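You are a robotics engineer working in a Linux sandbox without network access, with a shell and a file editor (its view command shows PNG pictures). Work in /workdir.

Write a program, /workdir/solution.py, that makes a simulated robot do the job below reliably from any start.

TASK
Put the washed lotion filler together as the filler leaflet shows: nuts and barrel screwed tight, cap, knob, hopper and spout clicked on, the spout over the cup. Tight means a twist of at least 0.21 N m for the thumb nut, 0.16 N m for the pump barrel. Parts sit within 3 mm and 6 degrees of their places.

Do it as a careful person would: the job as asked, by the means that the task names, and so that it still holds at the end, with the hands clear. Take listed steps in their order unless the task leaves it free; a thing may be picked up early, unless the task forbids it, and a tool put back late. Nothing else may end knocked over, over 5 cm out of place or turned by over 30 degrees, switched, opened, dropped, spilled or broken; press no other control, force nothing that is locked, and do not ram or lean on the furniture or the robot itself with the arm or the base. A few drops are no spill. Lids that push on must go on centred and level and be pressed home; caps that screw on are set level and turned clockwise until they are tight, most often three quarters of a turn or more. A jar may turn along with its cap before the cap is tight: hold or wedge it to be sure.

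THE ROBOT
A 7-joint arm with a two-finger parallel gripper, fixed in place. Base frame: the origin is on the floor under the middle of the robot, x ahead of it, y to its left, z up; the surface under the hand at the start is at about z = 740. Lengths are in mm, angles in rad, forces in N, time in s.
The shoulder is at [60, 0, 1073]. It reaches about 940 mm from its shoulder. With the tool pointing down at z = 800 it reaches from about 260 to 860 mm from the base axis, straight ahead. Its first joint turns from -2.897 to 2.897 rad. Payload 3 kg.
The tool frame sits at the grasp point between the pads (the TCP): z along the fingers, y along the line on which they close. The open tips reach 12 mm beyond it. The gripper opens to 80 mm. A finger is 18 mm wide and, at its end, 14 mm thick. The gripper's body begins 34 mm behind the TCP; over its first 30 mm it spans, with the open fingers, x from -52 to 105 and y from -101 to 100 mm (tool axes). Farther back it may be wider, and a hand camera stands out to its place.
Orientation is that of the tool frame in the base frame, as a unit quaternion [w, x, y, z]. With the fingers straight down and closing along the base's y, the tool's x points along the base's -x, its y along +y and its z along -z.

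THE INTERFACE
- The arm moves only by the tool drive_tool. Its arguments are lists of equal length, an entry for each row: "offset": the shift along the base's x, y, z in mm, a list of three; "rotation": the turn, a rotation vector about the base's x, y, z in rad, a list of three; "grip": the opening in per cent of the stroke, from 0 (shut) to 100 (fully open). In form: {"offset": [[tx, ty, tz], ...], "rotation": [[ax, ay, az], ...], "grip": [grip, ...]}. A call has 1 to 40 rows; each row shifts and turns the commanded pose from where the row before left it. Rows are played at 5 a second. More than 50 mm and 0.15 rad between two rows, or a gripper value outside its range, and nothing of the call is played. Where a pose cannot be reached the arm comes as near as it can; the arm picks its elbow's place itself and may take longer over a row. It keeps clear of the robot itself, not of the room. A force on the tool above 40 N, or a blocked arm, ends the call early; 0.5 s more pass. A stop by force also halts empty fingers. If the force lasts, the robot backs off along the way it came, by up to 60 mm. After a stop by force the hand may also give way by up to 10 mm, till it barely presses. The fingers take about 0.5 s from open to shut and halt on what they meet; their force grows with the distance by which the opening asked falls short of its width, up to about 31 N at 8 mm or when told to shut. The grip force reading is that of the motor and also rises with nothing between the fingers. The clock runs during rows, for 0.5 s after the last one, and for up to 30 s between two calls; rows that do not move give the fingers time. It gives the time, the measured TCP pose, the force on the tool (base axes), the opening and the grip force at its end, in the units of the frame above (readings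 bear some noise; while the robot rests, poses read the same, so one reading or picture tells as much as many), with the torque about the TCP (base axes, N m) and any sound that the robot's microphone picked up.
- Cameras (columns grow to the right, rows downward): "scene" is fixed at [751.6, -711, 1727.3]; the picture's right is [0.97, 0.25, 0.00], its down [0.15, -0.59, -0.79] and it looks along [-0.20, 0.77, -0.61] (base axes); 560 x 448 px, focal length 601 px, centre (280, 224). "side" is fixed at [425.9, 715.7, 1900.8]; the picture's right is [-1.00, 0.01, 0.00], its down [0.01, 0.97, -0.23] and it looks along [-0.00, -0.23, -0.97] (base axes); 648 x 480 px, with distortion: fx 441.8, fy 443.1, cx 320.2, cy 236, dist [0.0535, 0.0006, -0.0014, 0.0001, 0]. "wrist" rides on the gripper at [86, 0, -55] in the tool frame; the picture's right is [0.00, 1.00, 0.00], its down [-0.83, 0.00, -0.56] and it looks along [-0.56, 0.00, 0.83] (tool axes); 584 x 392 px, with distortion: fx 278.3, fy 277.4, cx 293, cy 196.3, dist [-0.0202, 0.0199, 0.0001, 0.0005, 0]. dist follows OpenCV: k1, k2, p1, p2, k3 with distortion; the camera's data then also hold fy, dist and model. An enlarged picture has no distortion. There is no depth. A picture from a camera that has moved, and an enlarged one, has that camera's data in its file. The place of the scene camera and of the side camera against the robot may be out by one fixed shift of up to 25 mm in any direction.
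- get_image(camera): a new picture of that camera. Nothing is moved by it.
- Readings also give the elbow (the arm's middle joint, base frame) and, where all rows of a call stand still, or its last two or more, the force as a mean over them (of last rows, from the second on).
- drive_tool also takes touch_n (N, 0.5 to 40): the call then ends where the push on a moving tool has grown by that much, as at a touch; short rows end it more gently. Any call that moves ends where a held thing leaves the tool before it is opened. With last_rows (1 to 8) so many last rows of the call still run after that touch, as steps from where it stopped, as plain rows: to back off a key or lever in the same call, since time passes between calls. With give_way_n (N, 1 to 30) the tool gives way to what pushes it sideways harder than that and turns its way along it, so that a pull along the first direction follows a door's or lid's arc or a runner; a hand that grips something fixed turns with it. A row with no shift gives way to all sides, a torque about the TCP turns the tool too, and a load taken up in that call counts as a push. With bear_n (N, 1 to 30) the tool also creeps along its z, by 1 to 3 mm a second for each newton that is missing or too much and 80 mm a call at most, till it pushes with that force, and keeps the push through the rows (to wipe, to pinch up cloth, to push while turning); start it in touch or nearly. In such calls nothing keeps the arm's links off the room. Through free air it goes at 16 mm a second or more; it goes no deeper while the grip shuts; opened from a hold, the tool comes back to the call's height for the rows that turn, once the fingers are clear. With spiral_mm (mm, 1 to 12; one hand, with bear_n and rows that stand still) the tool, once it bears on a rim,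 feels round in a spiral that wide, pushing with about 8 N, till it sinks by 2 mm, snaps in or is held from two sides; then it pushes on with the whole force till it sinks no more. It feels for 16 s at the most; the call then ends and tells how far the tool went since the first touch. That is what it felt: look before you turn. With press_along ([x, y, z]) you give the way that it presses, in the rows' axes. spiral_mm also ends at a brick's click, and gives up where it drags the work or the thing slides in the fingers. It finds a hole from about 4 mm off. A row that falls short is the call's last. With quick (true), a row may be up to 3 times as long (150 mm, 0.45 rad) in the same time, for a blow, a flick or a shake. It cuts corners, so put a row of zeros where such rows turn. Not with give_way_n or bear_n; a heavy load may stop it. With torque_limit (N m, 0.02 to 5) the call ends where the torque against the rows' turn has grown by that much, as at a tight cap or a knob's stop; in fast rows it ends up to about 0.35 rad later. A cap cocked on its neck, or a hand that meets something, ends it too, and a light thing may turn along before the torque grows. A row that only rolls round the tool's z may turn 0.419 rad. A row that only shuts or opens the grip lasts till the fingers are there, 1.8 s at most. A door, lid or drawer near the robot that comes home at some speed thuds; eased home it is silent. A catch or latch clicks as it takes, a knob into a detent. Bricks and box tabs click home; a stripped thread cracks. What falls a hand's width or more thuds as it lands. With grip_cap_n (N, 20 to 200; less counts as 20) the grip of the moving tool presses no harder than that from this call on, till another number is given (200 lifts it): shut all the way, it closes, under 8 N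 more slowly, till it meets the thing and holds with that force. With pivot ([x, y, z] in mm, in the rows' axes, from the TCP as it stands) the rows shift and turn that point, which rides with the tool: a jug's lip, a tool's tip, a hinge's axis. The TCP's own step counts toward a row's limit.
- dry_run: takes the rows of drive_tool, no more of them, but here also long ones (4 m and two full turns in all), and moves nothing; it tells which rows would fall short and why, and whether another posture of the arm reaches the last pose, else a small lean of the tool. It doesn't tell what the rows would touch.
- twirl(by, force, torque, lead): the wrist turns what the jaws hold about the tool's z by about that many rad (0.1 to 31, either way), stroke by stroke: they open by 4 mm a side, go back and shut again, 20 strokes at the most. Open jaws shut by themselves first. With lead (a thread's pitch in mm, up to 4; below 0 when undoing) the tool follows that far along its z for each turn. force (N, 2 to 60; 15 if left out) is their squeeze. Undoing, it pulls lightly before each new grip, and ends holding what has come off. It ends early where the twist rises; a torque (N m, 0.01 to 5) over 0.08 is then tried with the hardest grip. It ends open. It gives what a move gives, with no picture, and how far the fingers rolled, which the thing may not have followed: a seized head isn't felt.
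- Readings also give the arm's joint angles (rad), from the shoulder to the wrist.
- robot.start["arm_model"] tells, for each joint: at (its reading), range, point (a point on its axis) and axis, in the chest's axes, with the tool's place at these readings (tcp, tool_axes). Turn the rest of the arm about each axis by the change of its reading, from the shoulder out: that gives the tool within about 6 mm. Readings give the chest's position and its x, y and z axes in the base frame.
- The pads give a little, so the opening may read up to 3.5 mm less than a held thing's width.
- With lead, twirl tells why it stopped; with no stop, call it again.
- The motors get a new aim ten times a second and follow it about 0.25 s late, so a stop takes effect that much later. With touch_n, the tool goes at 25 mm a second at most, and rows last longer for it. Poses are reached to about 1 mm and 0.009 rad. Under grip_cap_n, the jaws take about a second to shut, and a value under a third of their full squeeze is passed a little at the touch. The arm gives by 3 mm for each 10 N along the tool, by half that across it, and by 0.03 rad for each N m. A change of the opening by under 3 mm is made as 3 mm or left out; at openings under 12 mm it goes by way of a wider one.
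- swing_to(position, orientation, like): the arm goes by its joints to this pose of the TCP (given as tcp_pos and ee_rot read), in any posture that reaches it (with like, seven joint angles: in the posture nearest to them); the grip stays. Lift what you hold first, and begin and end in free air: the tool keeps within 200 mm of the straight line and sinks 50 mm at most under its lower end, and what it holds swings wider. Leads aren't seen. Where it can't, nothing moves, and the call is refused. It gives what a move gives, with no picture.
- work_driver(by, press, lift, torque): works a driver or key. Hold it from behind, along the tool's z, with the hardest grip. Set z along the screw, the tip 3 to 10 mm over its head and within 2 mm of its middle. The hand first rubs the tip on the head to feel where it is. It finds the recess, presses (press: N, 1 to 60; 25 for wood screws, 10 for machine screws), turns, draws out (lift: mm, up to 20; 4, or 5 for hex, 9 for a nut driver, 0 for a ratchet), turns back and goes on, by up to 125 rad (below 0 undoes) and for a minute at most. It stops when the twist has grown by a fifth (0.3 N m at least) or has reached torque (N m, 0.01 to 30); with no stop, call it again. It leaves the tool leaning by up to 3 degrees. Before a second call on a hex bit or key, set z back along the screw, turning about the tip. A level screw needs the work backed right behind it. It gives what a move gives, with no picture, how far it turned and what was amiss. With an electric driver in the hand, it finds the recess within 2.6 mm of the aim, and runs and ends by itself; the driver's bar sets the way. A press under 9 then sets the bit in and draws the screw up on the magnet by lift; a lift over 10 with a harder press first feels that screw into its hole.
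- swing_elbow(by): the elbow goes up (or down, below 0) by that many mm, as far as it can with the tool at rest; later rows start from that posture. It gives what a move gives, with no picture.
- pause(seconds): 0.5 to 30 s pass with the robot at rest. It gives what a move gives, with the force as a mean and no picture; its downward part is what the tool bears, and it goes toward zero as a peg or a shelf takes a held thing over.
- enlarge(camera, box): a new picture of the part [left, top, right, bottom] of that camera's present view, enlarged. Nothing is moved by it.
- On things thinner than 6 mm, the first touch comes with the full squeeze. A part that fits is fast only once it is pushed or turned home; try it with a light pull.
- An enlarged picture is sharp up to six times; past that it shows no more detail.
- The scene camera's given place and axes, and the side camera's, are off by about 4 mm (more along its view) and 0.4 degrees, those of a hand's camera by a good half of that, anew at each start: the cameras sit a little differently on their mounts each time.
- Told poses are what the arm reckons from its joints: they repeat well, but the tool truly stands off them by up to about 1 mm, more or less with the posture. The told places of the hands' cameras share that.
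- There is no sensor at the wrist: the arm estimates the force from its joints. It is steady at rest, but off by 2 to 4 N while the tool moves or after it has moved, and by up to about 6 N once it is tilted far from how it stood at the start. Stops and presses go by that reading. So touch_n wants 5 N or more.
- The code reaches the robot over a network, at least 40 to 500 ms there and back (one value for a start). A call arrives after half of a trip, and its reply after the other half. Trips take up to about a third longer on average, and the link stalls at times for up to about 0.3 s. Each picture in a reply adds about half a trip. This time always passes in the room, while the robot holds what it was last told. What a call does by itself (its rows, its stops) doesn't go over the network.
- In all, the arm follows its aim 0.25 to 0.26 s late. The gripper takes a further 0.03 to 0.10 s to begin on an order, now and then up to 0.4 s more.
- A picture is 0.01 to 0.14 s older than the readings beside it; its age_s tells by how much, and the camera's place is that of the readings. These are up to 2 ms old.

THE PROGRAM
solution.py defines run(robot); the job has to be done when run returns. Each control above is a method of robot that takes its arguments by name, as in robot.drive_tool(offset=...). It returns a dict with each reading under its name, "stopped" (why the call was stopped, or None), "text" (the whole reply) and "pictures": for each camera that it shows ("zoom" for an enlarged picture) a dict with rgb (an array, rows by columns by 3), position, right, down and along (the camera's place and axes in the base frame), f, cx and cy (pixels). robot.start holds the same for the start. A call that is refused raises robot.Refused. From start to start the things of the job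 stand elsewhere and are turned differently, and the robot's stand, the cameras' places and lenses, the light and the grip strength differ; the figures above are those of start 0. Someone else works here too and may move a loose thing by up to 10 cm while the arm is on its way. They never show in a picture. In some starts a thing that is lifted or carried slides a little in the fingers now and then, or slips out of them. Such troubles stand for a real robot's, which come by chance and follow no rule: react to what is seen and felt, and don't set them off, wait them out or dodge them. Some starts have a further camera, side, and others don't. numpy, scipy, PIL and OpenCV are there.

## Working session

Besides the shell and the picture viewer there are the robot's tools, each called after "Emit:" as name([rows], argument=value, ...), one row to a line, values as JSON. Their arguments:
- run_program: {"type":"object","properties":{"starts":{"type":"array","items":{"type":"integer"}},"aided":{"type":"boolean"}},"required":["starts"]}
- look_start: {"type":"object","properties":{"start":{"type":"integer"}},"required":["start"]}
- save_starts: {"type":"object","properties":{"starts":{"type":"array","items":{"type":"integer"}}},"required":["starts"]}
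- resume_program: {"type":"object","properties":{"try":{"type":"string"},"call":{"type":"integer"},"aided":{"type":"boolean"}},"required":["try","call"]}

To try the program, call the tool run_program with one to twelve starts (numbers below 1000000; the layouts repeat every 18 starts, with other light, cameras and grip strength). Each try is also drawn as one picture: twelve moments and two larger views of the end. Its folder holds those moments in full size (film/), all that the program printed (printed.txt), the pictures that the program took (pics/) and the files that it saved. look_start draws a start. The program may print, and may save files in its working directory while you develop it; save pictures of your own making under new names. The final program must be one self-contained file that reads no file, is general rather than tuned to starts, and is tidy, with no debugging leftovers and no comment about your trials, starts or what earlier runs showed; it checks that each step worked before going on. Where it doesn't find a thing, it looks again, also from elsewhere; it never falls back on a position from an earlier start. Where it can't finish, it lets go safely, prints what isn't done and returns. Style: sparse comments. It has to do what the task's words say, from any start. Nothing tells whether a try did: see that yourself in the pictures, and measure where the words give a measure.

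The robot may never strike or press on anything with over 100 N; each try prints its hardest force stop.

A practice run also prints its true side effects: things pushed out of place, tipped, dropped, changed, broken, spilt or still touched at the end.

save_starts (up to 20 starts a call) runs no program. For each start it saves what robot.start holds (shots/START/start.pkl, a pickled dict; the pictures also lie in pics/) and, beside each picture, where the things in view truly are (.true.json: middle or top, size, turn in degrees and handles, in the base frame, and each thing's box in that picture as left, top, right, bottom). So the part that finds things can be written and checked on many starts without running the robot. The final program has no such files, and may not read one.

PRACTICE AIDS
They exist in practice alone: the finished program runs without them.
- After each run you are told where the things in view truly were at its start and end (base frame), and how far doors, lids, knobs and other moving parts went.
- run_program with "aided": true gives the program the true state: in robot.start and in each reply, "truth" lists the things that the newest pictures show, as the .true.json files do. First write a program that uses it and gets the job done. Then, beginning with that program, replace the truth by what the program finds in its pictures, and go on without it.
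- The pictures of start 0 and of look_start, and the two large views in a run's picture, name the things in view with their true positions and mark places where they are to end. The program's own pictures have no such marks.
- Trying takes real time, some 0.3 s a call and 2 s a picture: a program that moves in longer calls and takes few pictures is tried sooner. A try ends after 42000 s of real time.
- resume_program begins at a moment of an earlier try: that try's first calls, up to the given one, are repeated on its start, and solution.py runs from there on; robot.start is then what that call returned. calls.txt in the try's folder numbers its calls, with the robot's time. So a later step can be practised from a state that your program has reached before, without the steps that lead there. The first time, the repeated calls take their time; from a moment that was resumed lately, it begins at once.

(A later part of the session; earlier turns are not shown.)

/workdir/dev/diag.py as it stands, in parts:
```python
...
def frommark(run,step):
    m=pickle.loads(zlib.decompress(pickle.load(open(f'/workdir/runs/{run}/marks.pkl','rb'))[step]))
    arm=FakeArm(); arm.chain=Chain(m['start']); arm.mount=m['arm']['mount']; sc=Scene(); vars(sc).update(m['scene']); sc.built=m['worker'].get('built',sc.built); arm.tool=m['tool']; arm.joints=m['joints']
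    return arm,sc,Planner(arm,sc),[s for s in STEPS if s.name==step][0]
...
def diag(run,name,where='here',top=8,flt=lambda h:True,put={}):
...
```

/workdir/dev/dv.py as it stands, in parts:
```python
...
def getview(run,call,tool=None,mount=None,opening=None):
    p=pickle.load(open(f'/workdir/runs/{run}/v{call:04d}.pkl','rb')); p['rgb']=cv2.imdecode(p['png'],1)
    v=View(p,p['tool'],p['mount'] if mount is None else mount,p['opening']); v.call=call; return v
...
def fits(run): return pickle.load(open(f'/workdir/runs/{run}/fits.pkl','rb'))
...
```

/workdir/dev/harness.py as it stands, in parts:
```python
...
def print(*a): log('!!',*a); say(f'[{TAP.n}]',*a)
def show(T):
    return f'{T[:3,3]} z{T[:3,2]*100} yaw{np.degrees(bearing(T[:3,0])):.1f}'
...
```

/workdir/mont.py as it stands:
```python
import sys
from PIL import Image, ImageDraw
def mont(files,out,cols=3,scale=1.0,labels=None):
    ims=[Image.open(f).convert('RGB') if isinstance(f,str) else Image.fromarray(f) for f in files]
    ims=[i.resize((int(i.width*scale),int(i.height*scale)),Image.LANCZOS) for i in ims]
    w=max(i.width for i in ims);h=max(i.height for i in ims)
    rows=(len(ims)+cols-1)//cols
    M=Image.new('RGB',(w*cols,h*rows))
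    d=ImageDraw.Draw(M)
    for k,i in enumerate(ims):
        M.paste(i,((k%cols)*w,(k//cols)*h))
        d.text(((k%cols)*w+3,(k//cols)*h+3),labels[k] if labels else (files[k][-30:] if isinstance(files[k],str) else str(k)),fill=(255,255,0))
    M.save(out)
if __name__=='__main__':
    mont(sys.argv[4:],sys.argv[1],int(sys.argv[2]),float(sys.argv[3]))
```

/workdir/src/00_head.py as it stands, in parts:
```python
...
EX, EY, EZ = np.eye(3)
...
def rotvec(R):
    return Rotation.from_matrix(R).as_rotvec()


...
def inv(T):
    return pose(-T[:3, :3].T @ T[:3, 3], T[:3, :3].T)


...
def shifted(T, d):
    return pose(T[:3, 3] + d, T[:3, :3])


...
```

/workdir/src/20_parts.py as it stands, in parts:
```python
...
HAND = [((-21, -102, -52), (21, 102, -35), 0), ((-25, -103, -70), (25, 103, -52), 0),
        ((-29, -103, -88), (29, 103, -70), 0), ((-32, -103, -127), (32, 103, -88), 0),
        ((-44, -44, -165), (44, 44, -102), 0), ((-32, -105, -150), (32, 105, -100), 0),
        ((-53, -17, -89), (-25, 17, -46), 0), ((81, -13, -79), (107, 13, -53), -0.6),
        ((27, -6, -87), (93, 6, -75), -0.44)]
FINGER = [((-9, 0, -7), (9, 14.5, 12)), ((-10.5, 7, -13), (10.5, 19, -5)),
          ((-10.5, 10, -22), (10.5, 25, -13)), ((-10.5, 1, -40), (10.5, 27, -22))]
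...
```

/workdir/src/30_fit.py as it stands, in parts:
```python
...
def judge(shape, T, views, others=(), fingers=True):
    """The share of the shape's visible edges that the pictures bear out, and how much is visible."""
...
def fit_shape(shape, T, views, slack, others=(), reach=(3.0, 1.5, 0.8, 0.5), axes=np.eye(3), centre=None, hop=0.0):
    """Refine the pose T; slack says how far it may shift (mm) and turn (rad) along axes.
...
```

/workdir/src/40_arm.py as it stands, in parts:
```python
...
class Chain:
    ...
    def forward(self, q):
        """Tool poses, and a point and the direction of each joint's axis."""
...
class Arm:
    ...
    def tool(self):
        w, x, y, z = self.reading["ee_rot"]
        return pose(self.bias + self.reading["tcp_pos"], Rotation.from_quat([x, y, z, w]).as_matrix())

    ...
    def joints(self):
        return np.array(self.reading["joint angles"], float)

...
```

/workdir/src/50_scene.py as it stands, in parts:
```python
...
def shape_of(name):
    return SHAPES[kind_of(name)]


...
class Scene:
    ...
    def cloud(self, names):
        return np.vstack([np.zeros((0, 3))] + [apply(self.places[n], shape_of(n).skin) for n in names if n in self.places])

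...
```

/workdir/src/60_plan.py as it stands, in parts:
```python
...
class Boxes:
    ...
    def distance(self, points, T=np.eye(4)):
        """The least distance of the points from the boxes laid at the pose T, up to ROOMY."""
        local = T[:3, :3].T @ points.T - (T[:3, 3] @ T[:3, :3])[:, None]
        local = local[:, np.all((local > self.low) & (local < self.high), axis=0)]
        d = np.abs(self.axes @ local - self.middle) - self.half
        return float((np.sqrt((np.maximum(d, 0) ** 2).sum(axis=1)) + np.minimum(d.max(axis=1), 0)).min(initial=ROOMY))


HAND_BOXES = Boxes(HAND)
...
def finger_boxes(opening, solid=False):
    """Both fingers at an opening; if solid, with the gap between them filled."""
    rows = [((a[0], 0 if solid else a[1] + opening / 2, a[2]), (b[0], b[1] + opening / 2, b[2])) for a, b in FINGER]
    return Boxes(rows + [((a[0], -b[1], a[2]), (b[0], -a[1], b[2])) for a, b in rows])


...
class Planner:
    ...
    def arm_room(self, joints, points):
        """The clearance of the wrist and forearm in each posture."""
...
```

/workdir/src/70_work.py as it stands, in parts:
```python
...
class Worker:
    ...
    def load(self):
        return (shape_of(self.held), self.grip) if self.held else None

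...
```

View /tmp/f.png

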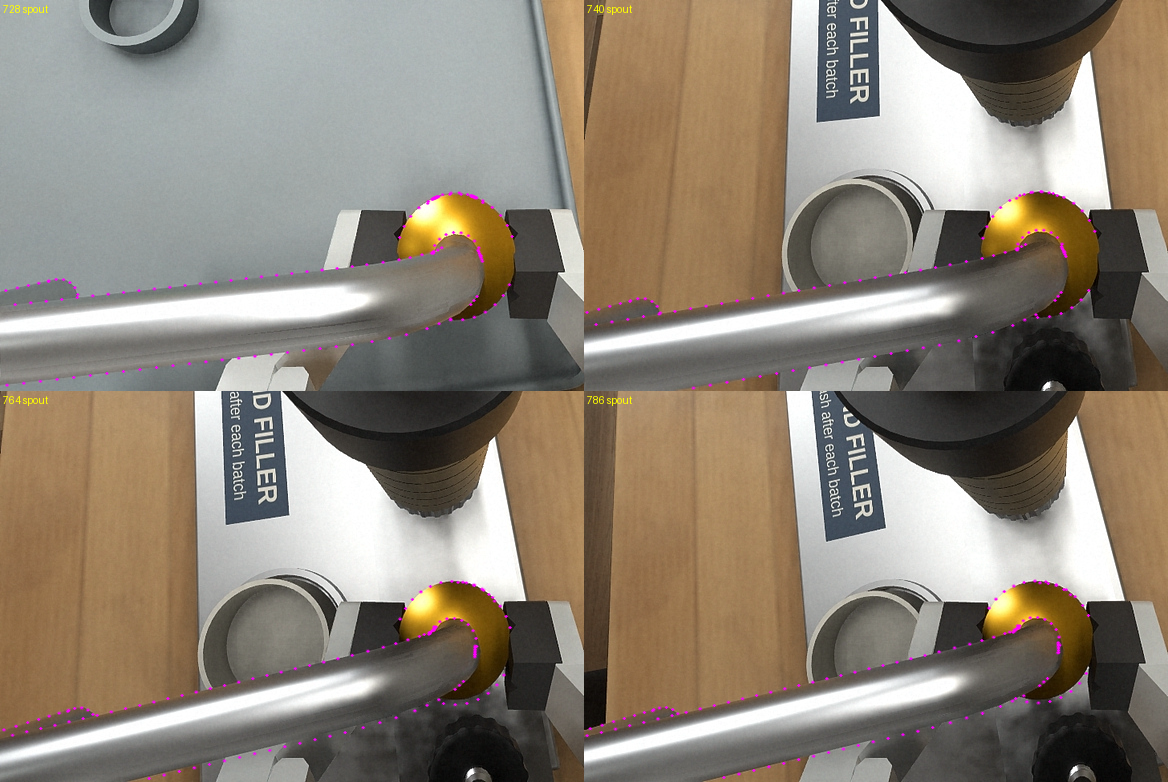

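```bash
cd /workdir && export OMP_NUM_THREADS=1 && cat > /tmp/a.py <<'E'
exec(open('/workdir/dev/diag.py').read())
run='041_start120'
J={j[0]:j for j in pickle.load(open(f'/workdir/runs/{run}/joints.pkl','rb'))}
arm,sc,pl,st=frommark(run,'spout')
F=fits(run)
for f in F:
    if f[1]=='cover' and f[3][0][0]>730 and f[3][0][0]<800: print('cover',f[3][0][0],show(f[2]))
print('cover at mark',show(sc.places['cover']))
for c in (745,747,750,769,770,791,792):
    q=np.array([J[c][2]]); T=arm.chain.forward(q)[0][0]
    print(c,T[:3,3],T[:3,2],T[:3,1])
    fb=finger_boxes(23)
    print('   ',{n:(round(HAND_BOXES.distance(sc.cloud([n]),T),1),round(fb.distance(sc.cloud([n]),T),1)) for n in sc.built+['base'] if min(HAND_BOXES.distance(sc.cloud([n]),T),fb.distance(sc.cloud([n]),T))<12}, pl.arm_room(q,sc.cloud(sc.built)))
print(HAND); print(FINGER)
E
python3 /tmp/a.py; grep -n "spout" src/20_parts.py; awk -F'[][ ]+' '$2>=859 && $2<=927' runs/041_start120/log.txt | cut -c1-200 | grep -v "travel\|trim" | head -40
```

```text
cover 732 [323.97 482.25 781.83] z[  0.   0. 100.] yaw-44.3
cover 756 [323.87 482.4  782.01] z[  0.   0. 100.] yaw-44.3
cover 778 [323.74 482.29 782.  ] z[  0.   0. 100.] yaw-44.3
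cover at mark [324.56 483.7  782.76] z[  0.   0. 100.] yaw-44.3
745 [367.42 438.94 821.47] [-0.45  0.59 -0.67] [ 0.8  0.6 -0. ]
    {'cover': (24.4, 2.9)} [25.]
747 [366.74 439.11 821.93] [-0.45  0.59 -0.67] [ 0.8  0.6 -0. ]
    {'cover': (24.2, 2.4)} [25.]
750 [366.89 438.92 821.77] [-0.43  0.6  -0.67] [0.81 0.59 0.  ]
    {'cover': (24.0, 2.8)} [25.]
769 [367.51 439.51 821.88] [-0.44  0.6  -0.66] [ 0.83  0.55 -0.06]
    {'cover': (23.8, 3.0)} [25.]
770 [367.85 439.46 821.83] [-0.44  0.6  -0.66] [ 0.84  0.55 -0.06]
    {'cover': (23.9, 3.3)} [25.]
791 [366.82 438.66 821.44] [-0.43  0.61 -0.66] [ 0.84  0.55 -0.04]
    {'cover': (23.0, 2.3)} [25.]
792 [367.06 438.72 821.22] [-0.44  0.61 -0.66] [ 0.84  0.55 -0.05]
    {'cover': (23.0, 2.4)} [25.]
[((-21, -102, -52), (21, 102, -35), 0), ((-25, -103, -70), (25, 103, -52), 0), ((-29, -103, -88), (29, 103, -70), 0), ((-32, -103, -127), (32, 103, -88), 0), ((-44, -44, -165), (44, 44, -102), 0), ((-32, -105, -150), (32, 105, -100), 0), ((-53, -17, -89), (-25, 17, -46), 0), ((81, -13, -79), (107, 13, -53), -0.6), ((27, -6, -87), (93, 6, -75), -0.44)]
[((-9, 0, -7), (9, 14.5, 12)), ((-10.5, 7, -13), (10.5, 19, -5)), ((-10.5, 10, -22), (10.5, 25, -13)), ((-10.5, 1, -40), (10.5, 27, -22))]
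44:def spout_shape():
92:    "spout": spout_shape(),
103:SYMMETRY = {**dict.fromkeys(SHAPES, 24), "base": 1, "cover": 1, "spout": 1, "block": 2, "gasket": 2, "tray": 2}
[859 2079s] plan spout merit 0.07 via cover [363.07 443.84 795.7 ] z[  0.   0. 100.] yaw-74.3 (array([ 4.36,  0.44, 23.09]), 0.82, [12.0, 12.0], [0.18, 0.18])
[861 2084s]   sight spout [492.75 135.61 756.03] z[ 86.42 -50.32   0.  ] yaw59.8 moved [-0.5  -1.48 -0.59] score 0.92 seen 0.94
[863 2087s]   sight spout [492.81 135.6  756.12] z[ 86.4  -50.34   0.  ] yaw59.8 moved [ 0.06 -0.    0.09] score 0.90 seen 0.89
[867 2095s]   gripped spout 23.2 27.9 off [-0.06  0.28 -0.66] [ 1.39 -2.82  0.56]
[869 2097s]   in hand spout [ 0.64  0.03 -0.54] [ 0.61 -1.83  0.46] score 0.96 seen 0.51
[875 2110s]   target cover [-15. -35.  50.] [67. 27. 50.] moved [0.23 1.8  0.15] yaw -44.34 score 0.86 seen 0.29
[879 2120s]   in hand spout [1.08 0.38 0.8 ] [7.87 1.23 7.4 ] score 0.85 seen 0.55
[883 2126s]    > drive_tool {'touch_n': 7} | ft_force: [0.6, -3.0, 0.2] opening: 23.2 stopped in row 3: the force on the tool changed by as much as was asked; the commanded pose now lies on the row's 
[883 2126s]   sink gap 10.90 off [-0.02  0.41] [ 0.6 -3.   0.2]
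[884 2128s]   sink gap 0.50 off [ 0.55 -0.64] [ 1.  -5.8  0.7]
[889 2142s] plan spout merit 0.20 seat (array([ 3.21,  2.31, 23.51]), 0.72, [12.0, 12.0], [0.2])
[891 2146s]   sight spout [363.7  445.4  796.12] z[-0.68 -8.78 99.61] yaw-75.0 moved [-0.21  0.41 -0.13] score 0.64 seen 0.87
[893 2150s]   sight spout [364.37 445.16 794.81] z[-7.29 -4.63 99.63] yaw-74.4 moved [ 0.67 -0.23 -1.31] score 0.88 seen 0.77
[897 2157s]   gripped spout 23.2 28.2 off [ 0.18 -0.08  1.02] [ 0.74 -3.32  0.18]
[899 2159s]   in hand spout [-0.   -0.04  0.01] [-0.29 -0.1  -0.18] score 0.96 seen 0.44
[905 2171s]   target cover [ -6. -38.  50.] [58. 43. 50.] moved [-0.09 -0.74  0.13] yaw -44.34 score 0.85 seen 0.25
[909 2178s]   in hand spout [-0.02 -0.04  0.02] [-0.3   0.28 -0.07] score 0.96 seen 0.43
[914 2187s]    > drive_tool {'touch_n': 7} | ft_force: [0.2, -4.2, 0.9] opening: 23.2 stopped in row 5: the force on the tool changed by as much as was asked; the commanded pose now lies on the row's 
[914 2187s]   sink gap 0.23 off [-0.02  0.74] [ 0.2 -4.2  0.9]
[922 2197s]    > drive_tool {} | ft_force: [-0.2, -2.7, 17.3] mean force: [-0.16, -2.65, 17.36] opening: 23.2 heard: snap
[922 2197s]   pressed 1.3 [-0.17  1.32 16.46] snap
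[927 2205s]   confirm spout [-0.14 -0.18  0.02] [ 0.07  0.41 -0.4 ] score 0.94 seen 0.86
[927 2205s]    truth spout [340.0, 419.0, 827.0] [793.0, 861.0] yaw -45.0 tilt 0 
[927 2205s] == mark hopper cpu 141
[927 2205s] plan hopper merit 0.17 seat (array([-5.35,  0.  , 90.72]), 1.1, [12.0, 12.0], [0.17])
```

```bash
cd /workdir && cat src/30_fit.py | sed -n 60,204p; cat dev/handfit.py | head -30
```

```text
    out = cv2.remap(image, grid, None, cv2.INTER_LINEAR, borderMode=cv2.BORDER_REPLICATE)
    return out.reshape((-1,) + image.shape[2:])[:n].reshape(pixels.shape[:-1] + image.shape[2:])


class Trace:
    """The visible edge points of a shape in one view, and the picture's edges next to them."""

    def __init__(self, view, shape, T, others=(), fingers=True):
        self.view = view
        eye = apply(inv(T), view.camera[:3, 3])
        rows = shape.contour(eye)
        rows = rows[~shape.hides(rows[:, :3], eye)]
        rows[:, 6] *= np.linalg.norm(np.cross(rows[:, 3:6], unit(eye - rows[:, :3])), axis=1)
        self.total = np.abs(rows[:, 6]).sum()
        rows = rows[~view.hidden(apply(T, rows[:, :3]), others, fingers)]
        self.points, self.weight, self.streak = rows[:, :3], np.abs(rows[:, 6]), rows[:, 6] < 0
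        self.pixels = view.project(apply(T, self.points))
        self.along = unit(view.project(apply(T, self.points + 0.1 * rows[:, 3:6])) - self.pixels)
        self.normal, self.stride = self.along[:, ::-1] * [1, -1], np.where(self.streak, 3.0, 1.0)
        self.scale = view.scale(apply(T, shape.edges[:, :3].mean(axis=0)))

    def profile(self, reach):
        """Slope of the light, and its contrast, along each normal from -reach to reach strides."""
        s = np.arange(-reach - 1, reach + 2)[None, :, None, None] * self.stride[:, None, None, None]
        t = np.array([-2.0, 0.0, 2.0])[None, None, :, None]
        places = self.pixels[:, None, None] + s * self.normal[:, None, None] + t * self.along[:, None, None]
        light = sample(self.view.light, places).mean(axis=2)
        slope = (light[:, 2:] - light[:, :-2]) / 2
        level = light[:, 1:-1] * 0.7 + light[:, 1:-1].mean(axis=-1, keepdims=True) * 0.3 + 0.004
        slope, contrast = np.linalg.norm(slope, axis=-1), 56 * np.linalg.norm(slope / level ** 0.78, axis=-1)
        if self.streak.any():
            beside = np.array([-4.0, -1.3, 0, 1.3, 4.0])[:, None] * self.scale * self.normal[self.streak, None, None]
            light = np.log(sample(self.view.light, places[self.streak, 1:-1, 1:2] + beside).mean(axis=-1) + 0.02)
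            slope[self.streak] = light @ [-0.5, 0.33, 0.34, 0.33, -0.5]
            contrast[self.streak] = 25 * (light[..., 1:4].mean(axis=-1) - light[..., [0, 4]].max(axis=-1))
        return slope, contrast

    def search(self, reach):
        """Keep the three best edges within reach (pixels) of each point."""
        reach = int(np.ceil(reach)) + 1
        g, contrast = self.profile(reach)
        left, mid, right = g[:, :-2], g[:, 1:-1], g[:, 2:]
        peak = np.where((mid > left) & (mid >= right) & (contrast[:, 1:-1] > 1.5), contrast[:, 1:-1], 0.0)
        fine = 0.5 * (left - right) / np.minimum(left - 2 * mid + right, -1e-9)
        place = np.arange(1 - reach, reach) + np.clip(fine, -0.5, 0.5)
        best = np.argsort(-peak, axis=1)[:, :3]
        strength = np.take_along_axis(peak, best, 1)
        self.found = np.take_along_axis(place, best, 1)
        self.trust = strength / (strength + 4) * np.sqrt(strength / np.maximum(strength[:, :1], 1e-6))

    def offsets(self, T):
        moved = self.view.project(apply(T, self.points))
        return np.sum((moved - self.pixels) * self.normal, axis=1) / self.stride

    def match(self, offsets, width):
        """Each point's miss to its likeliest edge, and the weight of that match."""
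        miss = self.found - offsets[:, None]
        likely = self.trust / (1 + (miss / width) ** 2) ** 2
        k = np.argmax(likely, axis=1)[:, None]
        return np.take_along_axis(miss, k, 1)[:, 0], np.take_along_axis(likely, k, 1)[:, 0] * self.weight


def settle(traces, offsets_at, slack, start, width, rounds=4):
    """Robust Gauss-Newton on parameters x, each held to zero as tightly as its slack says."""
    x, slack = np.array(start, float), np.asarray(slack, float)
    free = np.flatnonzero(slack > 0)
    here = offsets_at(x)
    steps = np.minimum(slack, 1.0) * 1e-3
    slopes = [offsets_at(x + steps[k] * np.eye(len(x))[k]) for k in free]
    J = [np.stack([(s[i] - here[i]) / steps[k] for k, s in zip(free, slopes)], 1) for i in range(len(traces))]
    dx = np.zeros(len(free))
    for _ in range(rounds):
        H, g = np.diag(1 / slack[free] ** 2), -(x[free] + dx) / slack[free] ** 2
        for trace, at, j in zip(traces, here, J):
            miss, weight = trace.match(at + j @ dx, max(width * trace.scale, 0.8))
            weight = weight * 0.25 / (1 + (0.12 * trace.scale) ** 2)
            H, g = H + (j.T * weight) @ j, g + j.T @ (weight * miss)
        dx = dx + np.linalg.solve(H, g)
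    x[free] += dx
    return x


class Fit:
    def __init__(self, T, score, seen):
        self.T, self.score, self.seen = T, score, seen


def nudge(T, x, centre, axes=np.eye(3)):
    return shifted(turned(T, axes @ x[3:6], centre), axes @ x[:3])


def judge(shape, T, views, others=(), fingers=True):
    """The share of the shape's visible edges that the pictures bear out, and how much is visible."""
    hit = count = total = 0.0
    for view in views:
        trace = Trace(view, shape, T, others, fingers)
        total += trace.total
        if len(trace.points):
            width = max(0.45 * trace.scale, 1.45)
            trace.search(2 * width)
            near = np.exp(-0.5 * (trace.found / width) ** 2) * np.minimum(trace.trust / 0.55, 1.0)
            hit += near.max(axis=1) @ trace.weight
            count += trace.weight.sum()
    return Fit(T, hit / max(count, 12.0), count / max(total, 1e-6))


def fit_shape(shape, T, views, slack, others=(), reach=(3.0, 1.5, 0.8, 0.5), axes=np.eye(3), centre=None, hop=0.0):
    """Refine the pose T; slack says how far it may shift (mm) and turn (rad) along axes.

    A poor fit is begun anew from a hop to each side.
    """
    centre = apply(T, shape.edges[:, :3].mean(axis=0)) if centre is None else centre

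    def refine(T, x=np.zeros(6), reach=reach):
        for r in reach:
            traces = [Trace(view, shape, nudge(T, x, centre, axes), others) for view in views]
            traces = [t for t in traces if len(t.points) > 5]
            if not traces:
                break
            for t in traces:
                t.search(max(1.3 * r * t.scale, 2.5))
            x = settle(traces, lambda x: [t.offsets(nudge(T, x, centre, axes)) for t in traces], slack, x, 0.6 * r)
        return judge(shape, nudge(T, x, centre, axes), views, others)

    fits = [refine(T @ pose(R=rot(EZ * turn))) for turn in shape.turns]
    if hop and max(fit.score for fit in fits) < 0.75:
        fits += [refine(T, side * hop * np.eye(6)[k], reach[-3:]) for k in range(3) if slack[k] >= 1 for side in (1, -1)]
    return max(fits, key=lambda fit: fit.score + 0.02 * (fit is fits[0]))


def calibrate(mount, views):
    """Correct the camera's mount, which all views share, by views of the finger pads; tells how well they fit."""
    first, x = mount.copy(), np.zeros(6)

    def offsets(x, traces):
        mount[:] = nudge(first, x, first[:3, 3])
        return [trace.offsets(trace.view.tool) for trace in traces]

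    for r in (5, 3, 2, 1.2, 0.8, 0.5, 0.35):
        traces = [Trace(view, pad_shape(view.opening), view.tool, fingers=False) for view in views]
        for t in traces:
            t.search(max(1.3 * r * t.scale, 2.5))
        x = settle(traces, lambda x: offsets(x, traces), [3.0] * 3 + [0.005] * 3, x, 0.6 * r)
        offsets(x, [])
    return np.mean([judge(pad_shape(view.opening), view.tool, [view], fingers=False).score for view in views])
import json,numpy as np,cv2,itertools,sys
sys.path.insert(0,'/workdir')
from mont import mont
from scipy.spatial.transform import Rotation as Rot
def q2R(q): return Rot.from_quat([q[1],q[2],q[3],q[0]]).as_matrix()
P=[([600.7,-99.2,1001.0],[0.046,-0.141,0.944,-0.295],61),([599.1,-99.6,1000.0],[-0.294,-0.135,0.886,-0.332],63),([600.7,-100.2,1000.4],[0.174,0.769,-0.567,0.238],66),([600.7,-100.4,999.4],[0.24,0.568,0.768,-0.175],69)]
def box(c,h,ry=0):
    R=Rot.from_rotvec([0,ry,0]).as_matrix()
    return np.array([np.array(c)+R@(np.array(s)*h) for s in itertools.product((-1,1),repeat=3)])
B=[box([0,0,-49],[22,101,15]),box([0,0,-85],[31,103,21]),box([-42,0,-80],[10,17,25]),box([94.4,0,-67.4],[13,13,13],-0.595),box([0,47,0],[9,7,12]),box([0,-47,0],[9,7,12])]
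ims=[]
for p,q,i in P:
    j=json.load(open(f'/workdir/runs/005_start0/pics/{i:03d}_zoom.json')); im=cv2.imread(f'/workdir/runs/005_start0/pics/{i:03d}_zoom.png')
    im=cv2.resize(im,None,fx=1.6,fy=1.6,interpolation=cv2.INTER_CUBIC)
    C=np.array([j['right'],j['down'],j['along']])
    for b in B:
        v=(b@q2R(q).T+p-j['position'])@C.T; u=(v[:,:2]/v[:,2:]*j['f']+[j['cx'],j['cy']])*1.6
        for a in range(8):
            for k in (1,2,4):
                if not a&k: cv2.line(im,tuple(int(x) for x in u[a]),tuple(int(x) for x in u[a|k]),(0,255,0),1)
    ims.append(im[:,:,::-1].copy())
mont(ims,'/tmp/b.png',2)
```

```bash
cd /workdir && export OMP_NUM_THREADS=1 && cat > dev/slidetest.py <<'E'
exec(open('/workdir/dev/dv.py').read())
for run in sys.argv[1:]:
    F=[f for f in fits(run) if f[0]=='hand']; print('##',run,len(F))
    for f in F:
        name,T=f[1],f[2]; v=getview(run,*f[3][0]); tool=v.tool; shape=shape_of(name); roll=0.05 if name in ('spout','cover') else 0.01
        s0=judge(shape,T,[v]).score; out=[]
        for slide in (0,3,6):
            r=fit_shape(shape,shifted(T,-EZ*slide),[v],(2.5,1,2.5,roll,0.04,roll),reach=(5,3,1.5,0.8,0.5),axes=tool[:3,:3],centre=tool[:3,3])
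            ch=inv(tool)@r.T@inv(T)@tool; out.append((r.score,tool[:3,:3]@ch[:3,3],rotvec(ch[:3,:3])*100))
        best=max(out,key=lambda o:o[0])
        if np.linalg.norm(best[1])>0.9: print(v.call,name,f'{s0:.3f}',*[f'| {s:.3f} {d} {t}' for s,d,t in out])
E
(python3 dev/slidetest.py 041_start120 041_start109 041_start110 > /tmp/o1.txt &  python3 dev/slidetest.py 041_start124 041_start125 036_start50 040_start112 > /tmp/o2.txt; wait); cat /tmp/o1.txt /tmp/o2.txt | cut -c1-230
```

```text
## 041_start120 49
764 spout 0.782 | 0.899 [-0.19 -0.03 -2.8 ] [ 2.66 -0.14  2.9 ] | 0.899 [-0.17 -0.07 -3.23] [ 3.08 -0.27  3.45] | 0.912 [-0.15 -0.1  -3.59] [ 3.4  -0.39  3.89]
786 spout 0.790 | 0.908 [-0.17 -0.08 -2.12] [ 2.23 -0.22  2.69] | 0.909 [-0.17 -0.11 -2.44] [ 2.55 -0.32  3.1 ] | 0.880 [-0.1  -0.03 -2.74] [1.7  0.29 2.11]
1042 hopper 0.760 | 0.771 [ 0.13 -0.05 -0.1 ] [0.03 0.78 0.03] | 0.973 [-0.29 -0.56 -1.69] [-0.01 -0.76  0.06] | 0.972 [-0.26 -0.58 -1.71] [-0.02 -0.49  0.05]
## 041_start109 55
751 nut 2 0.679 | 0.671 [-0.07 -0.04 -0.2 ] [ 0.08 -0.11 -0.08] | 0.689 [-0.65 -0.28 -1.9 ] [ 0.06  0.02 -0.09] | 0.667 [-1.69 -0.5  -5.17] [ 0.   -0.17 -0.09]
1068 barrel 0.733 | 0.730 [ 0.55  0.14 -0.42] [ 0.03 -0.79 -0.08] | 0.734 [ 0.93  0.13 -0.77] [ 0.14 -2.04 -0.42] | 0.797 [-1.27 -0.25  0.22] [-0.1   1.44  0.28]
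## 041_start110 47
880 spout 0.924 | 0.924 [ 0.02  0.01 -0.14] [0.02 0.04 0.03] | 0.927 [ 0.2   0.05 -0.94] [0.03 0.43 0.12] | 0.851 [ 0.35  0.01 -2.74] [-0.03  0.73  0.43]
## 041_start124 39
567 piston 0.901 | 0.909 [ 0.54  0.23 -0.41] [0.02 0.39 0.  ] | 0.911 [ 1.21  0.49 -0.88] [ 0.02  0.88 -0.  ] | 0.798 [ 0.45  0.21 -5.75] [ 0.12 -1.77  0.  ]
## 041_start125 50
## 036_start50 19
370 barrel 0.758 | 0.759 [-0.15  0.08 -0.09] [ 0.13 -0.1  -0.38] | 0.755 [-0.19  0.08 -0.19] [ 0.12 -0.1  -0.35] | 0.877 [ 1.25 -0.07  0.16] [-0.05  3.2   0.16]
## 040_start112 31
822 cap 0.874 | 0.964 [-0.49  0.88  0.2 ] [-0.13  1.34  0.13] | 0.520 [ 1.39 -1.97 -2.05] [-0.01 -9.53  0.01] | 0.552 [-0.26  0.49 -1.87] [ 0.14 -9.8  -0.13]
```

```bash
cd /workdir && awk -F'[][ ]+' '$2>=953 && $2<=990' runs/041_start120/log.txt | cut -c1-190 | grep -v "trim" | head -30; W=170 python3 dev/brief.py 041_start114 041_start125 041_start124 041_start109
```

```text
[953 2261s] !! DROP hopper at [283. 527. 901.] opening 57.4
[954 2262s]    > drive_tool {'touch_n': 7} | ft_force: [-0.5, 1.1, 0.2] opening: 57.4 stopped in row 2: the force on the tool changed by as much as was asked; the commanded pose now lies on 
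[954 2262s]   sink gap 15.15 off [-0.25  0.35] [-0.5  1.1  0.2]
[955 2264s]    > drive_tool {'touch_n': 12} | ft_force: [0.2, 0.0, -0.7] opening: 57.4 heard: snap stopped in row 3: the force on the tool changed by as much as was asked; the commanded pose
[955 2264s]   sink gap 13.65 off [0.41 0.55] [ 0.2  0.  -0.7]
[956 2269s]    > drive_tool {'bear_n': 9, 'spiral_mm': 3} | ft_force: [-1.1, -0.5, -0.9] mean force: [-3.81, 6.72, 2.31] opening: 57.7 the tool went since the first touch: [0.0, 0.1, -0.4] s
[957 2270s]    > drive_tool {'touch_n': 12} | ft_force: [-1.3, 0.9, -0.9] opening: 57.4 stopped in row 2: the force on the tool changed by as much as was asked; the commanded pose now lies o
[957 2270s]   sink gap 13.26 off [-0.17 -0.13] [-1.3  0.9 -0.9]
[960 2276s]    > drive_tool {} | ft_force: [0.0, 1.5, -2.3] opening: 57.1 heard: pop
[962 2283s] travel [176.16 553.63 916.47] tops [1027. 1027.] miss [0.71 0.26] astray 15
[964 2285s] travel [188.1  470.29 916.47] tops [917. 916.] miss [0.79 0.26] astray 12
[965 2285s]   target cover [-107.   27.   20.] [-95. -56.  20.] moved [-0.2   0.1  -0.37] yaw -44.34 score 0.91 seen 0.12
[968 2295s]    > drive_tool {'touch_n': 15} | ft_force: [-1.7, 2.4, -0.4] opening: 56.8 stopped in row 26: the force on the tool changed by as much as was asked; the commanded pose now lies 
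[968 2295s] !! hopper: the arm stopped on its way: stopped in row 26: the force on the tool changed by as much as was asked; the commanded pose now lies on the row's line, as far along as th
[973 2315s]    > drive_tool {'touch_n': 15} | ft_force: [0.9, -1.6, -2.7] opening: 56.5 stopped in row 11: the force on the tool changed by as much as was asked; the commanded pose now lies 
[973 2315s] !! hopper: the arm stopped on its way: stopped in row 11: the force on the tool changed by as much as was asked; the commanded pose now lies on the row's line, as far along as th
[975 2319s] travel [539.52 108.47 824.45] tops [849. 824.] miss [8.71 1.02] astray 53
[975 2319s] !! hopper: the arm did not get where it was to go
[977 2322s] travel [559.87 114.43 824.45] tops [831. 824.] miss [4.04 0.92] astray 61
[981 2331s]    > drive_tool {'touch_n': 7} | ft_force: [-0.7, -4.0, -0.8] opening: 57.1 stopped in row 16: the force on the tool changed by as much as was asked; the commanded pose now lies 
[985 2341s] travel [ 552.45   91.65 1080.  ] tops [ 858. 1080.] miss [2.39 1.28] astray 30
[987 2348s] travel [ 415.35 -512.92 1100.  ] tops [1081. 1100.] miss [0.68 0.54] astray 22
[989 2351s] travel [ 521.37 -404.68 1100.  ] tops [1100. 1100.] miss [0.35 0.67] astray 15
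##### 041_start114 layout 6
 261 nut 2: HEARD  thud
 262 nut 2: !! DROP nut 2 at [600. 337. 849.] opening 0.0
 262 nut 2: !! nut 2: the nut 2 slipped out of the fingers
 290 nut 2: survey: stray ['nut 2'] missing [] nut 2 [639.21 285.93 740.02] z[0. 0. 100.] yaw58.7
 382 barrel: plan barrel merit 0.00 seat None
 382 barrel: plan hopper merit 1.00 via None [457.28 513.45 745.15]  yaw0.0 [0., 0., 102.], 0.0, [12.0, 12.0], [1.0]
 408 barrel: plan barrel merit 0.11 via None [532.44 -132.05 764.06]  yaw150.0 [-6., 0., 62.], 1.57, [12.0, 12.0], [0.41, 0.33]
 411 barrel: sight barrel [688.49 -91.84 763.78] z[-99.13 13.18 0. ] yaw82.4 moved [-0.54 4.1 0.08] score 0.83 seen 1.00
 425 barrel: FORCE limit at 56 N drive_tool {} | ft_force: [1.5, -1.6, 
 425 barrel: !! DROP barrel at [504. -188. 795.] opening 0.0
 426 barrel: !! barrel: the barrel slipped out of the fingers
 453 barrel: survey: stray ['barrel'] missing [] barrel [532.01 -131.52 763.7 ] z[-49.88 -86.67 -0. ] yaw150.1
 551 cap: HEARD  thud
 552 cap: !! DROP cap at [480. 247. 976.] opening 0.0
 552 cap: !! cap: the cap slipped out of the fingers
 579 cap: survey: stray ['cap'] missing [] cap [459.3 301.06 740. ] z[0. 0. 100.] yaw-1.9
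 726 spout: plan spout merit 0.04 via cover [530.12 268.47 796.33]  yaw-173.1 [-4.86, 0.49, 22.49], 0.95, [12.0, 12.0], [0.17, 0.34, 0.19]
 745 spout: HEARD  thud
 746 spout: !! DROP spout at [535. 269. 883.] opening 0.0
 746 spout: !! spout: the spout slipped out of the fingers
 774 spout: survey: stray ['spout'] missing [] spout [380.34 249.97 751.96] z[92.89 37.04 -0. ] yaw111.7
 785 spout: plan spout merit 0.05 via None [481.25 -112.56 757.23]  yaw-30.0 [6.86, -48.61, 62.1 ], 1.57, [12.0, 12.0], [0.09, 0.14]
 813 spout: plan spout merit 0.10 seat [5.82, 0.58, 24.46], 0.82, [12.0, 12.0], [0.1]
 917 lid: !! DROP lid at [442. 203. 951.] opening 0.0
 917 lid: !! lid: the lid slipped out of the fingers
 944 lid: doubtful lid 0.24 [401.91 200.13 820.77] z[67.24 -9.56 -73.4 ] yaw-175.6 | 0.23 [407.82 149.05 820.91] z[35.38 57.73 -73.58] yaw-109.3 | 0.22 [377.22 204.49 767.37] z[67.
 944 lid: survey: stray ['lid'] missing ['lid']
    nut 1:39rad nut 2:42rad barrel:12rad cap:15 knob:15 spout:12 hopper:20 | end 952 calls 2492 s, cpu 168
##### 041_start125 layout 17
 31 : doubtful barrel 0.70 [642.56 331.41 763.78] z[-60.03 79.98 0. ] yaw36.9 | 0.37 [697.58 249.6 744.55] z[-3.12 -4.91 99.83] yaw44.6 | 0.33 [389.04 355.42 839.98] z[-0. -0. 
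 77 valve 1: !! DROP valve 1 at [64. 716. 838.] opening 0.0
 77 valve 1: !! valve 1: the valve 1 slipped out of the fingers
 105 valve 1: doubtful valve 1 0.64 [2.9 802.61 757.71] z[-96.93 6.84 -23.62] yaw1.4 | 0.62 [-13.89 802.81 744.47] z[6.84 2.48 99.73] yaw31.0 | 0.49 [-2.66 793.8 774. ] z[0. 0. -100.] 
 105 valve 1: survey: stray ['valve 1'] missing [] valve 1 [2.9 802.61 757.71] z[-96.93 6.84 -23.62] yaw1.4
 116 valve 1: plan valve 1 merit 0.02 via None [95.26 601.06 757.92]  yaw180.0 [-6.47, 0. , -0.21], 2.2, [12.0, 12.0], [0.04, 0.18]
 126 valve 1: gripped valve 1 21.1 34.1 off [0.09 -1.08 2.91] [0.66 0.28 3.96]
 141 valve 1: plan valve 1 merit 0.04 via None [-16.66 752.47 755.84]  yaw30.0 [-6. , 0. , 4.5], 1.57, [12.0, 12.0], [0.12]
 434 barrel: plan barrel merit 0.11 via None [17.75 697.56 763.97]  yaw-90.0 [0., 0., 28.], 1.85, [12.0, 12.0], [0.44, 0.32]
 463 barrel: sight barrel [17.82 701.46 763.42] z[100. 0.81 -0. ] yaw90.5 moved [0.39 4.06 -0.19] score 0.94 seen 1.00
 665 spout: plan spout merit 0.02 via None [65.45 751.28 757.14]  yaw-30.0 [5.97, 0.6 , 19. ], 1.57, [12.0, 12.0], [0.34, 0.05, 0.05, 0.08]
 675 spout: gripped spout 23.1 33.7 off [1.05 0.64 3.1 ] [-1.44 0.13 5.5 ]
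 685 spout: FORCE limit at 40 N drive_tool {} | ft_force: [-0.7, -1.1,
 685 spout: !! DROP spout at [56. 735. 781.] opening 0.0
 686 spout: !! spout: the spout slipped out of the fingers
 714 spout: survey: stray ['spout'] missing [] spout [64.97 749.58 756.95] z[-51.63 -85.64 0. ] yaw-31.1
 725 spout: plan spout merit 0.02 via cover [295.93 453.81 796.17]  yaw-162.7 [5.32, 0.53, 21.72], 1.1, [12.0, 12.0], [0.05, 0.05, 0.07]
 756 spout: plan spout merit 0.03 via cover [298.62 455.4 796.32]  yaw77.3 [-0.44, 4.36, 23.09], 0.82, [7.0, 12.0], [0.14, 0.15, 0.08]
 788 spout: plan spout merit 0.04 via cover [297.98 455.16 796.11]  yaw47.3 [-2.56, 3.56, 23.09], 0.82, [12.0, 12.0], [0.16, 0.08]
 816 spout: plan spout merit 0.08 seat [0. , -49.03, 59.26], 0.33, [12.0, 12.0], [0.08]
 863 hopper: plan hopper merit 0.11 seat [-4.88, 0. , 91.49], 0.95, [12.0, 12.0], [0.11]
 877 hopper: !! DROP hopper at [443. 480. 905.] opening 0.0
 877 hopper: !! hopper: the hopper slipped out of the fingers
 904 hopper: survey: stray ['hopper'] missing [] hopper [446.71 437.41 768.65] z[-98.89 -14.88 0. ] yaw98.6
 938 hopper: plan hopper merit 0.06 via None [567.2 197.15 773.9 ]  yaw60.0 [-5.77, 0. , 52.35], 1.85, [12.0, 12.0], [0.11, 0.26]
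    nut 1:38rad nut 2:37rad barrel:12rad cap:17 knob:16 spout:14 hopper:15 lid:12(no) | end 1038 calls 2526 s, cpu 192
##### 041_start124 layout 16
 33 block: plan block merit 0.14 seat [0., 0., 28.], 0.0, [12.0, 12.0], [0.14]
 153 gasket: sink gap 6.26 off [0.46 -0.42] [1. 2.2 -0.1]
 154 gasket: sink gap 2.76 off [0.42 -0.09] [0.1 -0.3 2.5]
 155 gasket: sink gap -3.33 off [0.4 0.4] [-0.84 -0.77 6.85]
 175 cover: !! DROP cover at [161. 657. 837.] opening 0.0
 175 cover: !! cover: the cover slipped out of the fingers
 203 cover: survey: stray ['cover'] missing [] cover [109.7 711.13 752.89] z[0. 0. 100.] yaw-40.1
 458 barrel: !! DROP barrel at [482. 553. 869.] opening 37.8
 458 barrel: !! barrel: the arm stopped on its way: the held thing left the tool
 495 barrel: survey: stray ['barrel'] missing [] barrel [124.54 779.33 763.64] z[-18.39 -98.29 -0. ] yaw169.4
 523 barrel: target cover [-72. -84. 20.] [72. 84. 20.] moved [-4. -0.09 -0.32] yaw -55.58 score 0.92 seen 0.22
 694 cup: in hand cup [-0.47 -0.06 -0.84] [0.01 4.15 -0. ] score 0.77 seen 0.95
 701 cup: !! DROP cup at [305. 463. 866.] opening 0.0
 701 cup: !! cup: the cup slipped out of the fingers
 727 cup: survey: stray ['cup'] missing [] cup [361.23 415.53 751.03] z[0. 0. 100.] yaw18.5
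 749 cup: in hand cup [-0.23 -0.03 -1.03] [-0.1 4.37 0. ] score 0.73 seen 0.94
 769 spout: plan spout merit 0.02 via None [67.48 692.69 757.04]  yaw-60.0 [7.96, 0.8 , 19.01], 1.57, [12.0, 12.0], [0.03, 0.1]
 794 spout: plan spout merit 0.07 via None [509.83 108.45 757.06]  yaw120.0 [5.97, 0.6 , 19. ], 1.57, [12.0, 12.0], [0.86, 0.1]
 809 spout: in hand spout [-0.15 0.36 0.2 ] [5.26 2.18 -0.12] score 0.91 seen 0.68
 816 spout: plan spout merit 0.07 seat [5.25, 0.53, 25.01], 0.72, [12.0, 12.0], [0.07]
    nut 1:38rad nut 2:39rad barrel:12rad cap:15 knob:15 spout:15 hopper:12 lid:13(no) | end 936 calls 2084 s, cpu 111
##### 041_start109 layout 1
 65 valve 1: sight valve 1 [-15.23 746.56 743.97] z[0. 0. 100.] yaw-114.5 moved [0. -0.01 0.02] score 0.48 seen 1.00
 65 valve 1: !! valve 1: the valve 1 is not where it was
 93 valve 1: survey: stray ['valve 1'] missing [] valve 1 [-43.09 761.7 744.98] z[0. 0. 100.] yaw-14.9
 121 valve 1: !! DROP valve 1 at [459. 468. 860.] opening 0.0
 121 valve 1: !! valve 1: the valve 1 slipped out of the fingers
 148 valve 1: survey: stray ['valve 1'] missing [] valve 1 [443.34 478.77 739.96] z[0. 0. 100.] yaw38.6
 182 valve 1: plan valve 1 merit 0.18 seat [0. , 0. , 32.5], 0.0, [12.0, 12.0], [0.18]
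 265 gasket: !! DROP gasket at [395. 511. 827.] opening 0.0
 265 gasket: !! gasket: the gasket slipped out of the fingers
 293 gasket: doubtful gasket 0.80 [352.08 499.55 783.11] z[-0.61 1.17 -99.99] yaw17.8 | 0.61 [363.99 503.23 782.76] z[-0.97 0.79 -99.99] yaw17.6 | 0.60 [339.28 495.81 783.23] z[0.14 1
 293 gasket: survey: stray ['gasket'] missing [] gasket [352.08 499.55 783.11] z[-0.61 1.17 -99.99] yaw17.8
 301 gasket: plan gasket merit 0.00 seat None
 301 gasket: !! gasket: there is no hold on the gasket
 327 gasket: survey: stray [] missing []
 335 gasket: plan gasket merit 0.00 seat None
 335 gasket: !! gasket: there is no hold on the gasket
 362 gasket: survey: stray [] missing []
 370 gasket: plan gasket merit 0.00 seat None
 370 gasket: !! gasket: there is no hold on the gasket
 396 gasket: survey: stray [] missing []
 404 gasket: plan gasket merit 0.00 seat None
 404 gasket: !! gasket: there is no hold on the gasket
 431 gasket: survey: stray [] missing []
 439 gasket: plan gasket merit 0.00 seat None
 439 gasket: !! gasket: there is no hold on the gasket
 465 gasket: survey: stray [] missing []
 627 nut 2: !! DROP nut 2 at [154. 549. 823.] opening 0.0
 627 nut 2: !! nut 2: the nut 2 slipped out of the fingers
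 654 nut 2: survey: stray ['nut 2'] missing [] nut 2 [89.37 573.75 744.94] z[0. 0. 100.] yaw109.3
 684 nut 2: drive_tool {stopped in row 6: the held thing left the tool; the commanded pose is now the measured one
 684 nut 2: !! nut 2: the nut 2 slipped out of the fingers
 711 nut 2: survey: stray ['nut 2'] missing [] nut 2 [150.35 532.84 739.96] z[0. 0. 100.] yaw141.9
 736 nut 2: plan nut 2 merit 0.02 via None [26.88 654.81 767.53]  yaw180.0 [-3.78, 0. , 0.95], 2.65, [12.0, 12.0], [0.09]
 747 nut 2: in hand nut 2 [3.38 -0.94 5.35] [0.24 28.9 0.08] score 0.73 seen 0.91
 751 nut 2: in hand nut 2 [-4.4 -0.01 -1.08] [0.1 -3.56 -0.1 ] score 0.68 seen 0.88
 762 nut 2: !! nut 2: the nut 2 is not to be seen
 790 nut 2: survey: stray ['nut 2'] missing [] nut 2 [46.86 653.89 744.97] z[0. 0. 100.] yaw33.2
 816 nut 2: plan nut 2 merit 0.03 via None [26.88 654.81 767.53]  yaw180.0 [-3.78, 0. , 0.95], 2.65, [12.0, 12.0], [0.1]
 826 nut 2: in hand nut 2 [0.26 -0.06 0.17] [-0.03 -0.67 0.02] score 0.67 seen 0.71
 828 nut 2: in hand nut 2 [-4.72 -0.24 7.01] [0.05 25.92 0.11] score 0.69 seen 0.91
 841 nut 2: !! nut 2: the nut 2 is not to be seen
 869 nut 2: survey: stray ['nut 2'] missing [] nut 2 [49.29 653.41 744.97] z[0. 0. 100.] yaw-80.4
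 896 nut 2: plan nut 2 merit 0.02 via None [26.88 654.81 767.53]  yaw180.0 [-3.78, 0. , 0.95], 2.65, [12.0, 12.0], [0.09]
 907 nut 2: in hand nut 2 [-2.09 0.69 2.2 ] [-0.87 -0.71 0.36] score 0.71 seen 0.73
 909 nut 2: in hand nut 2 [-7.69 -0.5 7.14] [0.43 3.08 0.12] score 0.72 seen 0.88
 935 nut 2: in hand nut 2 [-7.8 0.11 2.78] [-0.08 -10.63 0.03] score 0.71 seen 0.70
 945 nut 2: sink gap 19.00 off [-0.14 0.24] [-0.4 0.4 0.3]
 946 nut 2: sink gap 18.50 off [-0.04 0.34] [0.3 -0.7 -0.4]
 949 nut 2: sink gap 3.29 off [-7.73 3.74] [2. -0.9 -0.1]
 959 nut 2: in hand nut 2 [0.18 -0.03 1.09] [-0.05 -9.23 0.05] score 0.74 seen 0.70
 961 nut 2: sink gap 17.92 off [0.07 -0.08] [-0.1 0.7 0.2]
 962 nut 2: sink gap 16.22 off [0.27 -0.08] [1.3 0.3 -0.3]
 964 nut 2: sink gap 9.50 off [-7.03 2.88] [0.1 0.3 0.5]
 974 nut 2: in hand nut 2 [0.98 0.07 3.94] [-0.78 -20.1 0.62] score 0.83 seen 0.83
 977 nut 2: sink gap 11.96 off [-0.58 0.32] [-0.6 -0.1 0. ]
 978 nut 2: sink gap 11.82 off [-0.36 0.18] [-0.2 0.4 -0.3]
 980 nut 2: sink gap -2.25 off [-10.8 5.32] [0.7 -1.3 2.8]
 1034 barrel: plan barrel merit 0.00 seat None
 1034 barrel: plan hopper merit 1.00 via None [35.05 654.81 744.99]  yaw0.0 [0., 0., 102.], 0.0, [12.0, 12.0], [1.0]
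 1058 barrel: plan barrel merit 0.09 via None [60.86 717.33 763.75]  yaw-60.0 [0., 0., 62.], 1.85, [12.0, 12.0], [0.55, 0.21]
 1061 barrel: sight barrel [617.02 389.33 762.77] z[-95.51 -29.62 0. ] yaw107.2 moved [-0.27 -5.65 1.31] score 0.87 seen 1.00
 1268 cup: HEARD  thud
 1269 cup: !! DROP cup at [276. 591. 989.] opening 0.0
 1269 cup: !! cup: the cup slipped out of the fingers
 1296 cup: survey: stray ['cup'] missing [] cup [201.27 617.6 744.39] z[15.39 -18.15 97.13] yaw-150.6
 1332 spout: plan spout merit 0.02 via None [465.99 282.56 756.89]  yaw90.0 [-5.97, 0.6 , 19. ], 1.57, [12.0, 12.0], [0.86, 0.07, 0.12, 0.16]
 1355 spout: plan spout merit 0.03 via cover [299.16 480.55 795.44]  yaw-12.6 [-5.32, 0.53, 21.72], 1.1, [12.0, 12.0], [0.07, 0.12, 0.16]
 1357 spout: sight spout [464.93 279.04 756.1 ] z[100. 0.29 -0. ] yaw90.2 moved [-0.86 -4.02 0.25] score 0.89 seen 1.00
 1375 spout: HEARD  thud
 1376 spout: !! DROP spout at [271. 414. 926.] opening 0.0
 1376 spout: !! spout: the spout slipped out of the fingers
 1403 spout: survey: stray ['spout'] missing [] spout [425.7 305.87 756.89] z[-99.73 -7.32 0. ] yaw-85.8
 1410 spout: plan spout merit 0.02 via None [627.97 347.84 756.89]  yaw-60.0 [5.97, 0.6 , 19. ], 1.57, [12.0, 12.0], [0.84, 0.03, 0.07]
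 1425 spout: in hand spout [-0.02 -0.23 -0.47] [-4.45 -0.72 0.09] score 0.88 seen 0.82
 1432 spout: plan spout merit 0.02 via cover [296.98 481.78 795.15]  yaw166.9 [7.09, 0.71, 22.63], 1.1, [12.0, 12.0], [0.02, 0.07]
 1434 spout: sight spout [631.58 343.94 755.96] z[-86.82 -49.63 0. ] yaw-60.2 moved [3.05 -4.56 0.51] score 0.92 seen 1.00
 1453 spout: in hand spout [0.35 -0.33 0.46] [-4.18 -0.96 2.24] score 0.93 seen 0.96
 1461 spout: plan spout merit 0.06 seat [4.36, -0.44, 23.09], 0.82, [12.0, 12.0], [0.06]
 1471 spout: in hand spout [0.09 0.16 0.52] [4.08 -0.95 -1.15] score 0.92 seen 0.91
    nut 1:38rad nut 2:38rad barrel:12rad cap:13 knob:17 spout:3 hopper:19 lid:13(no) | end 1581 calls 3552 s, cpu 363
```

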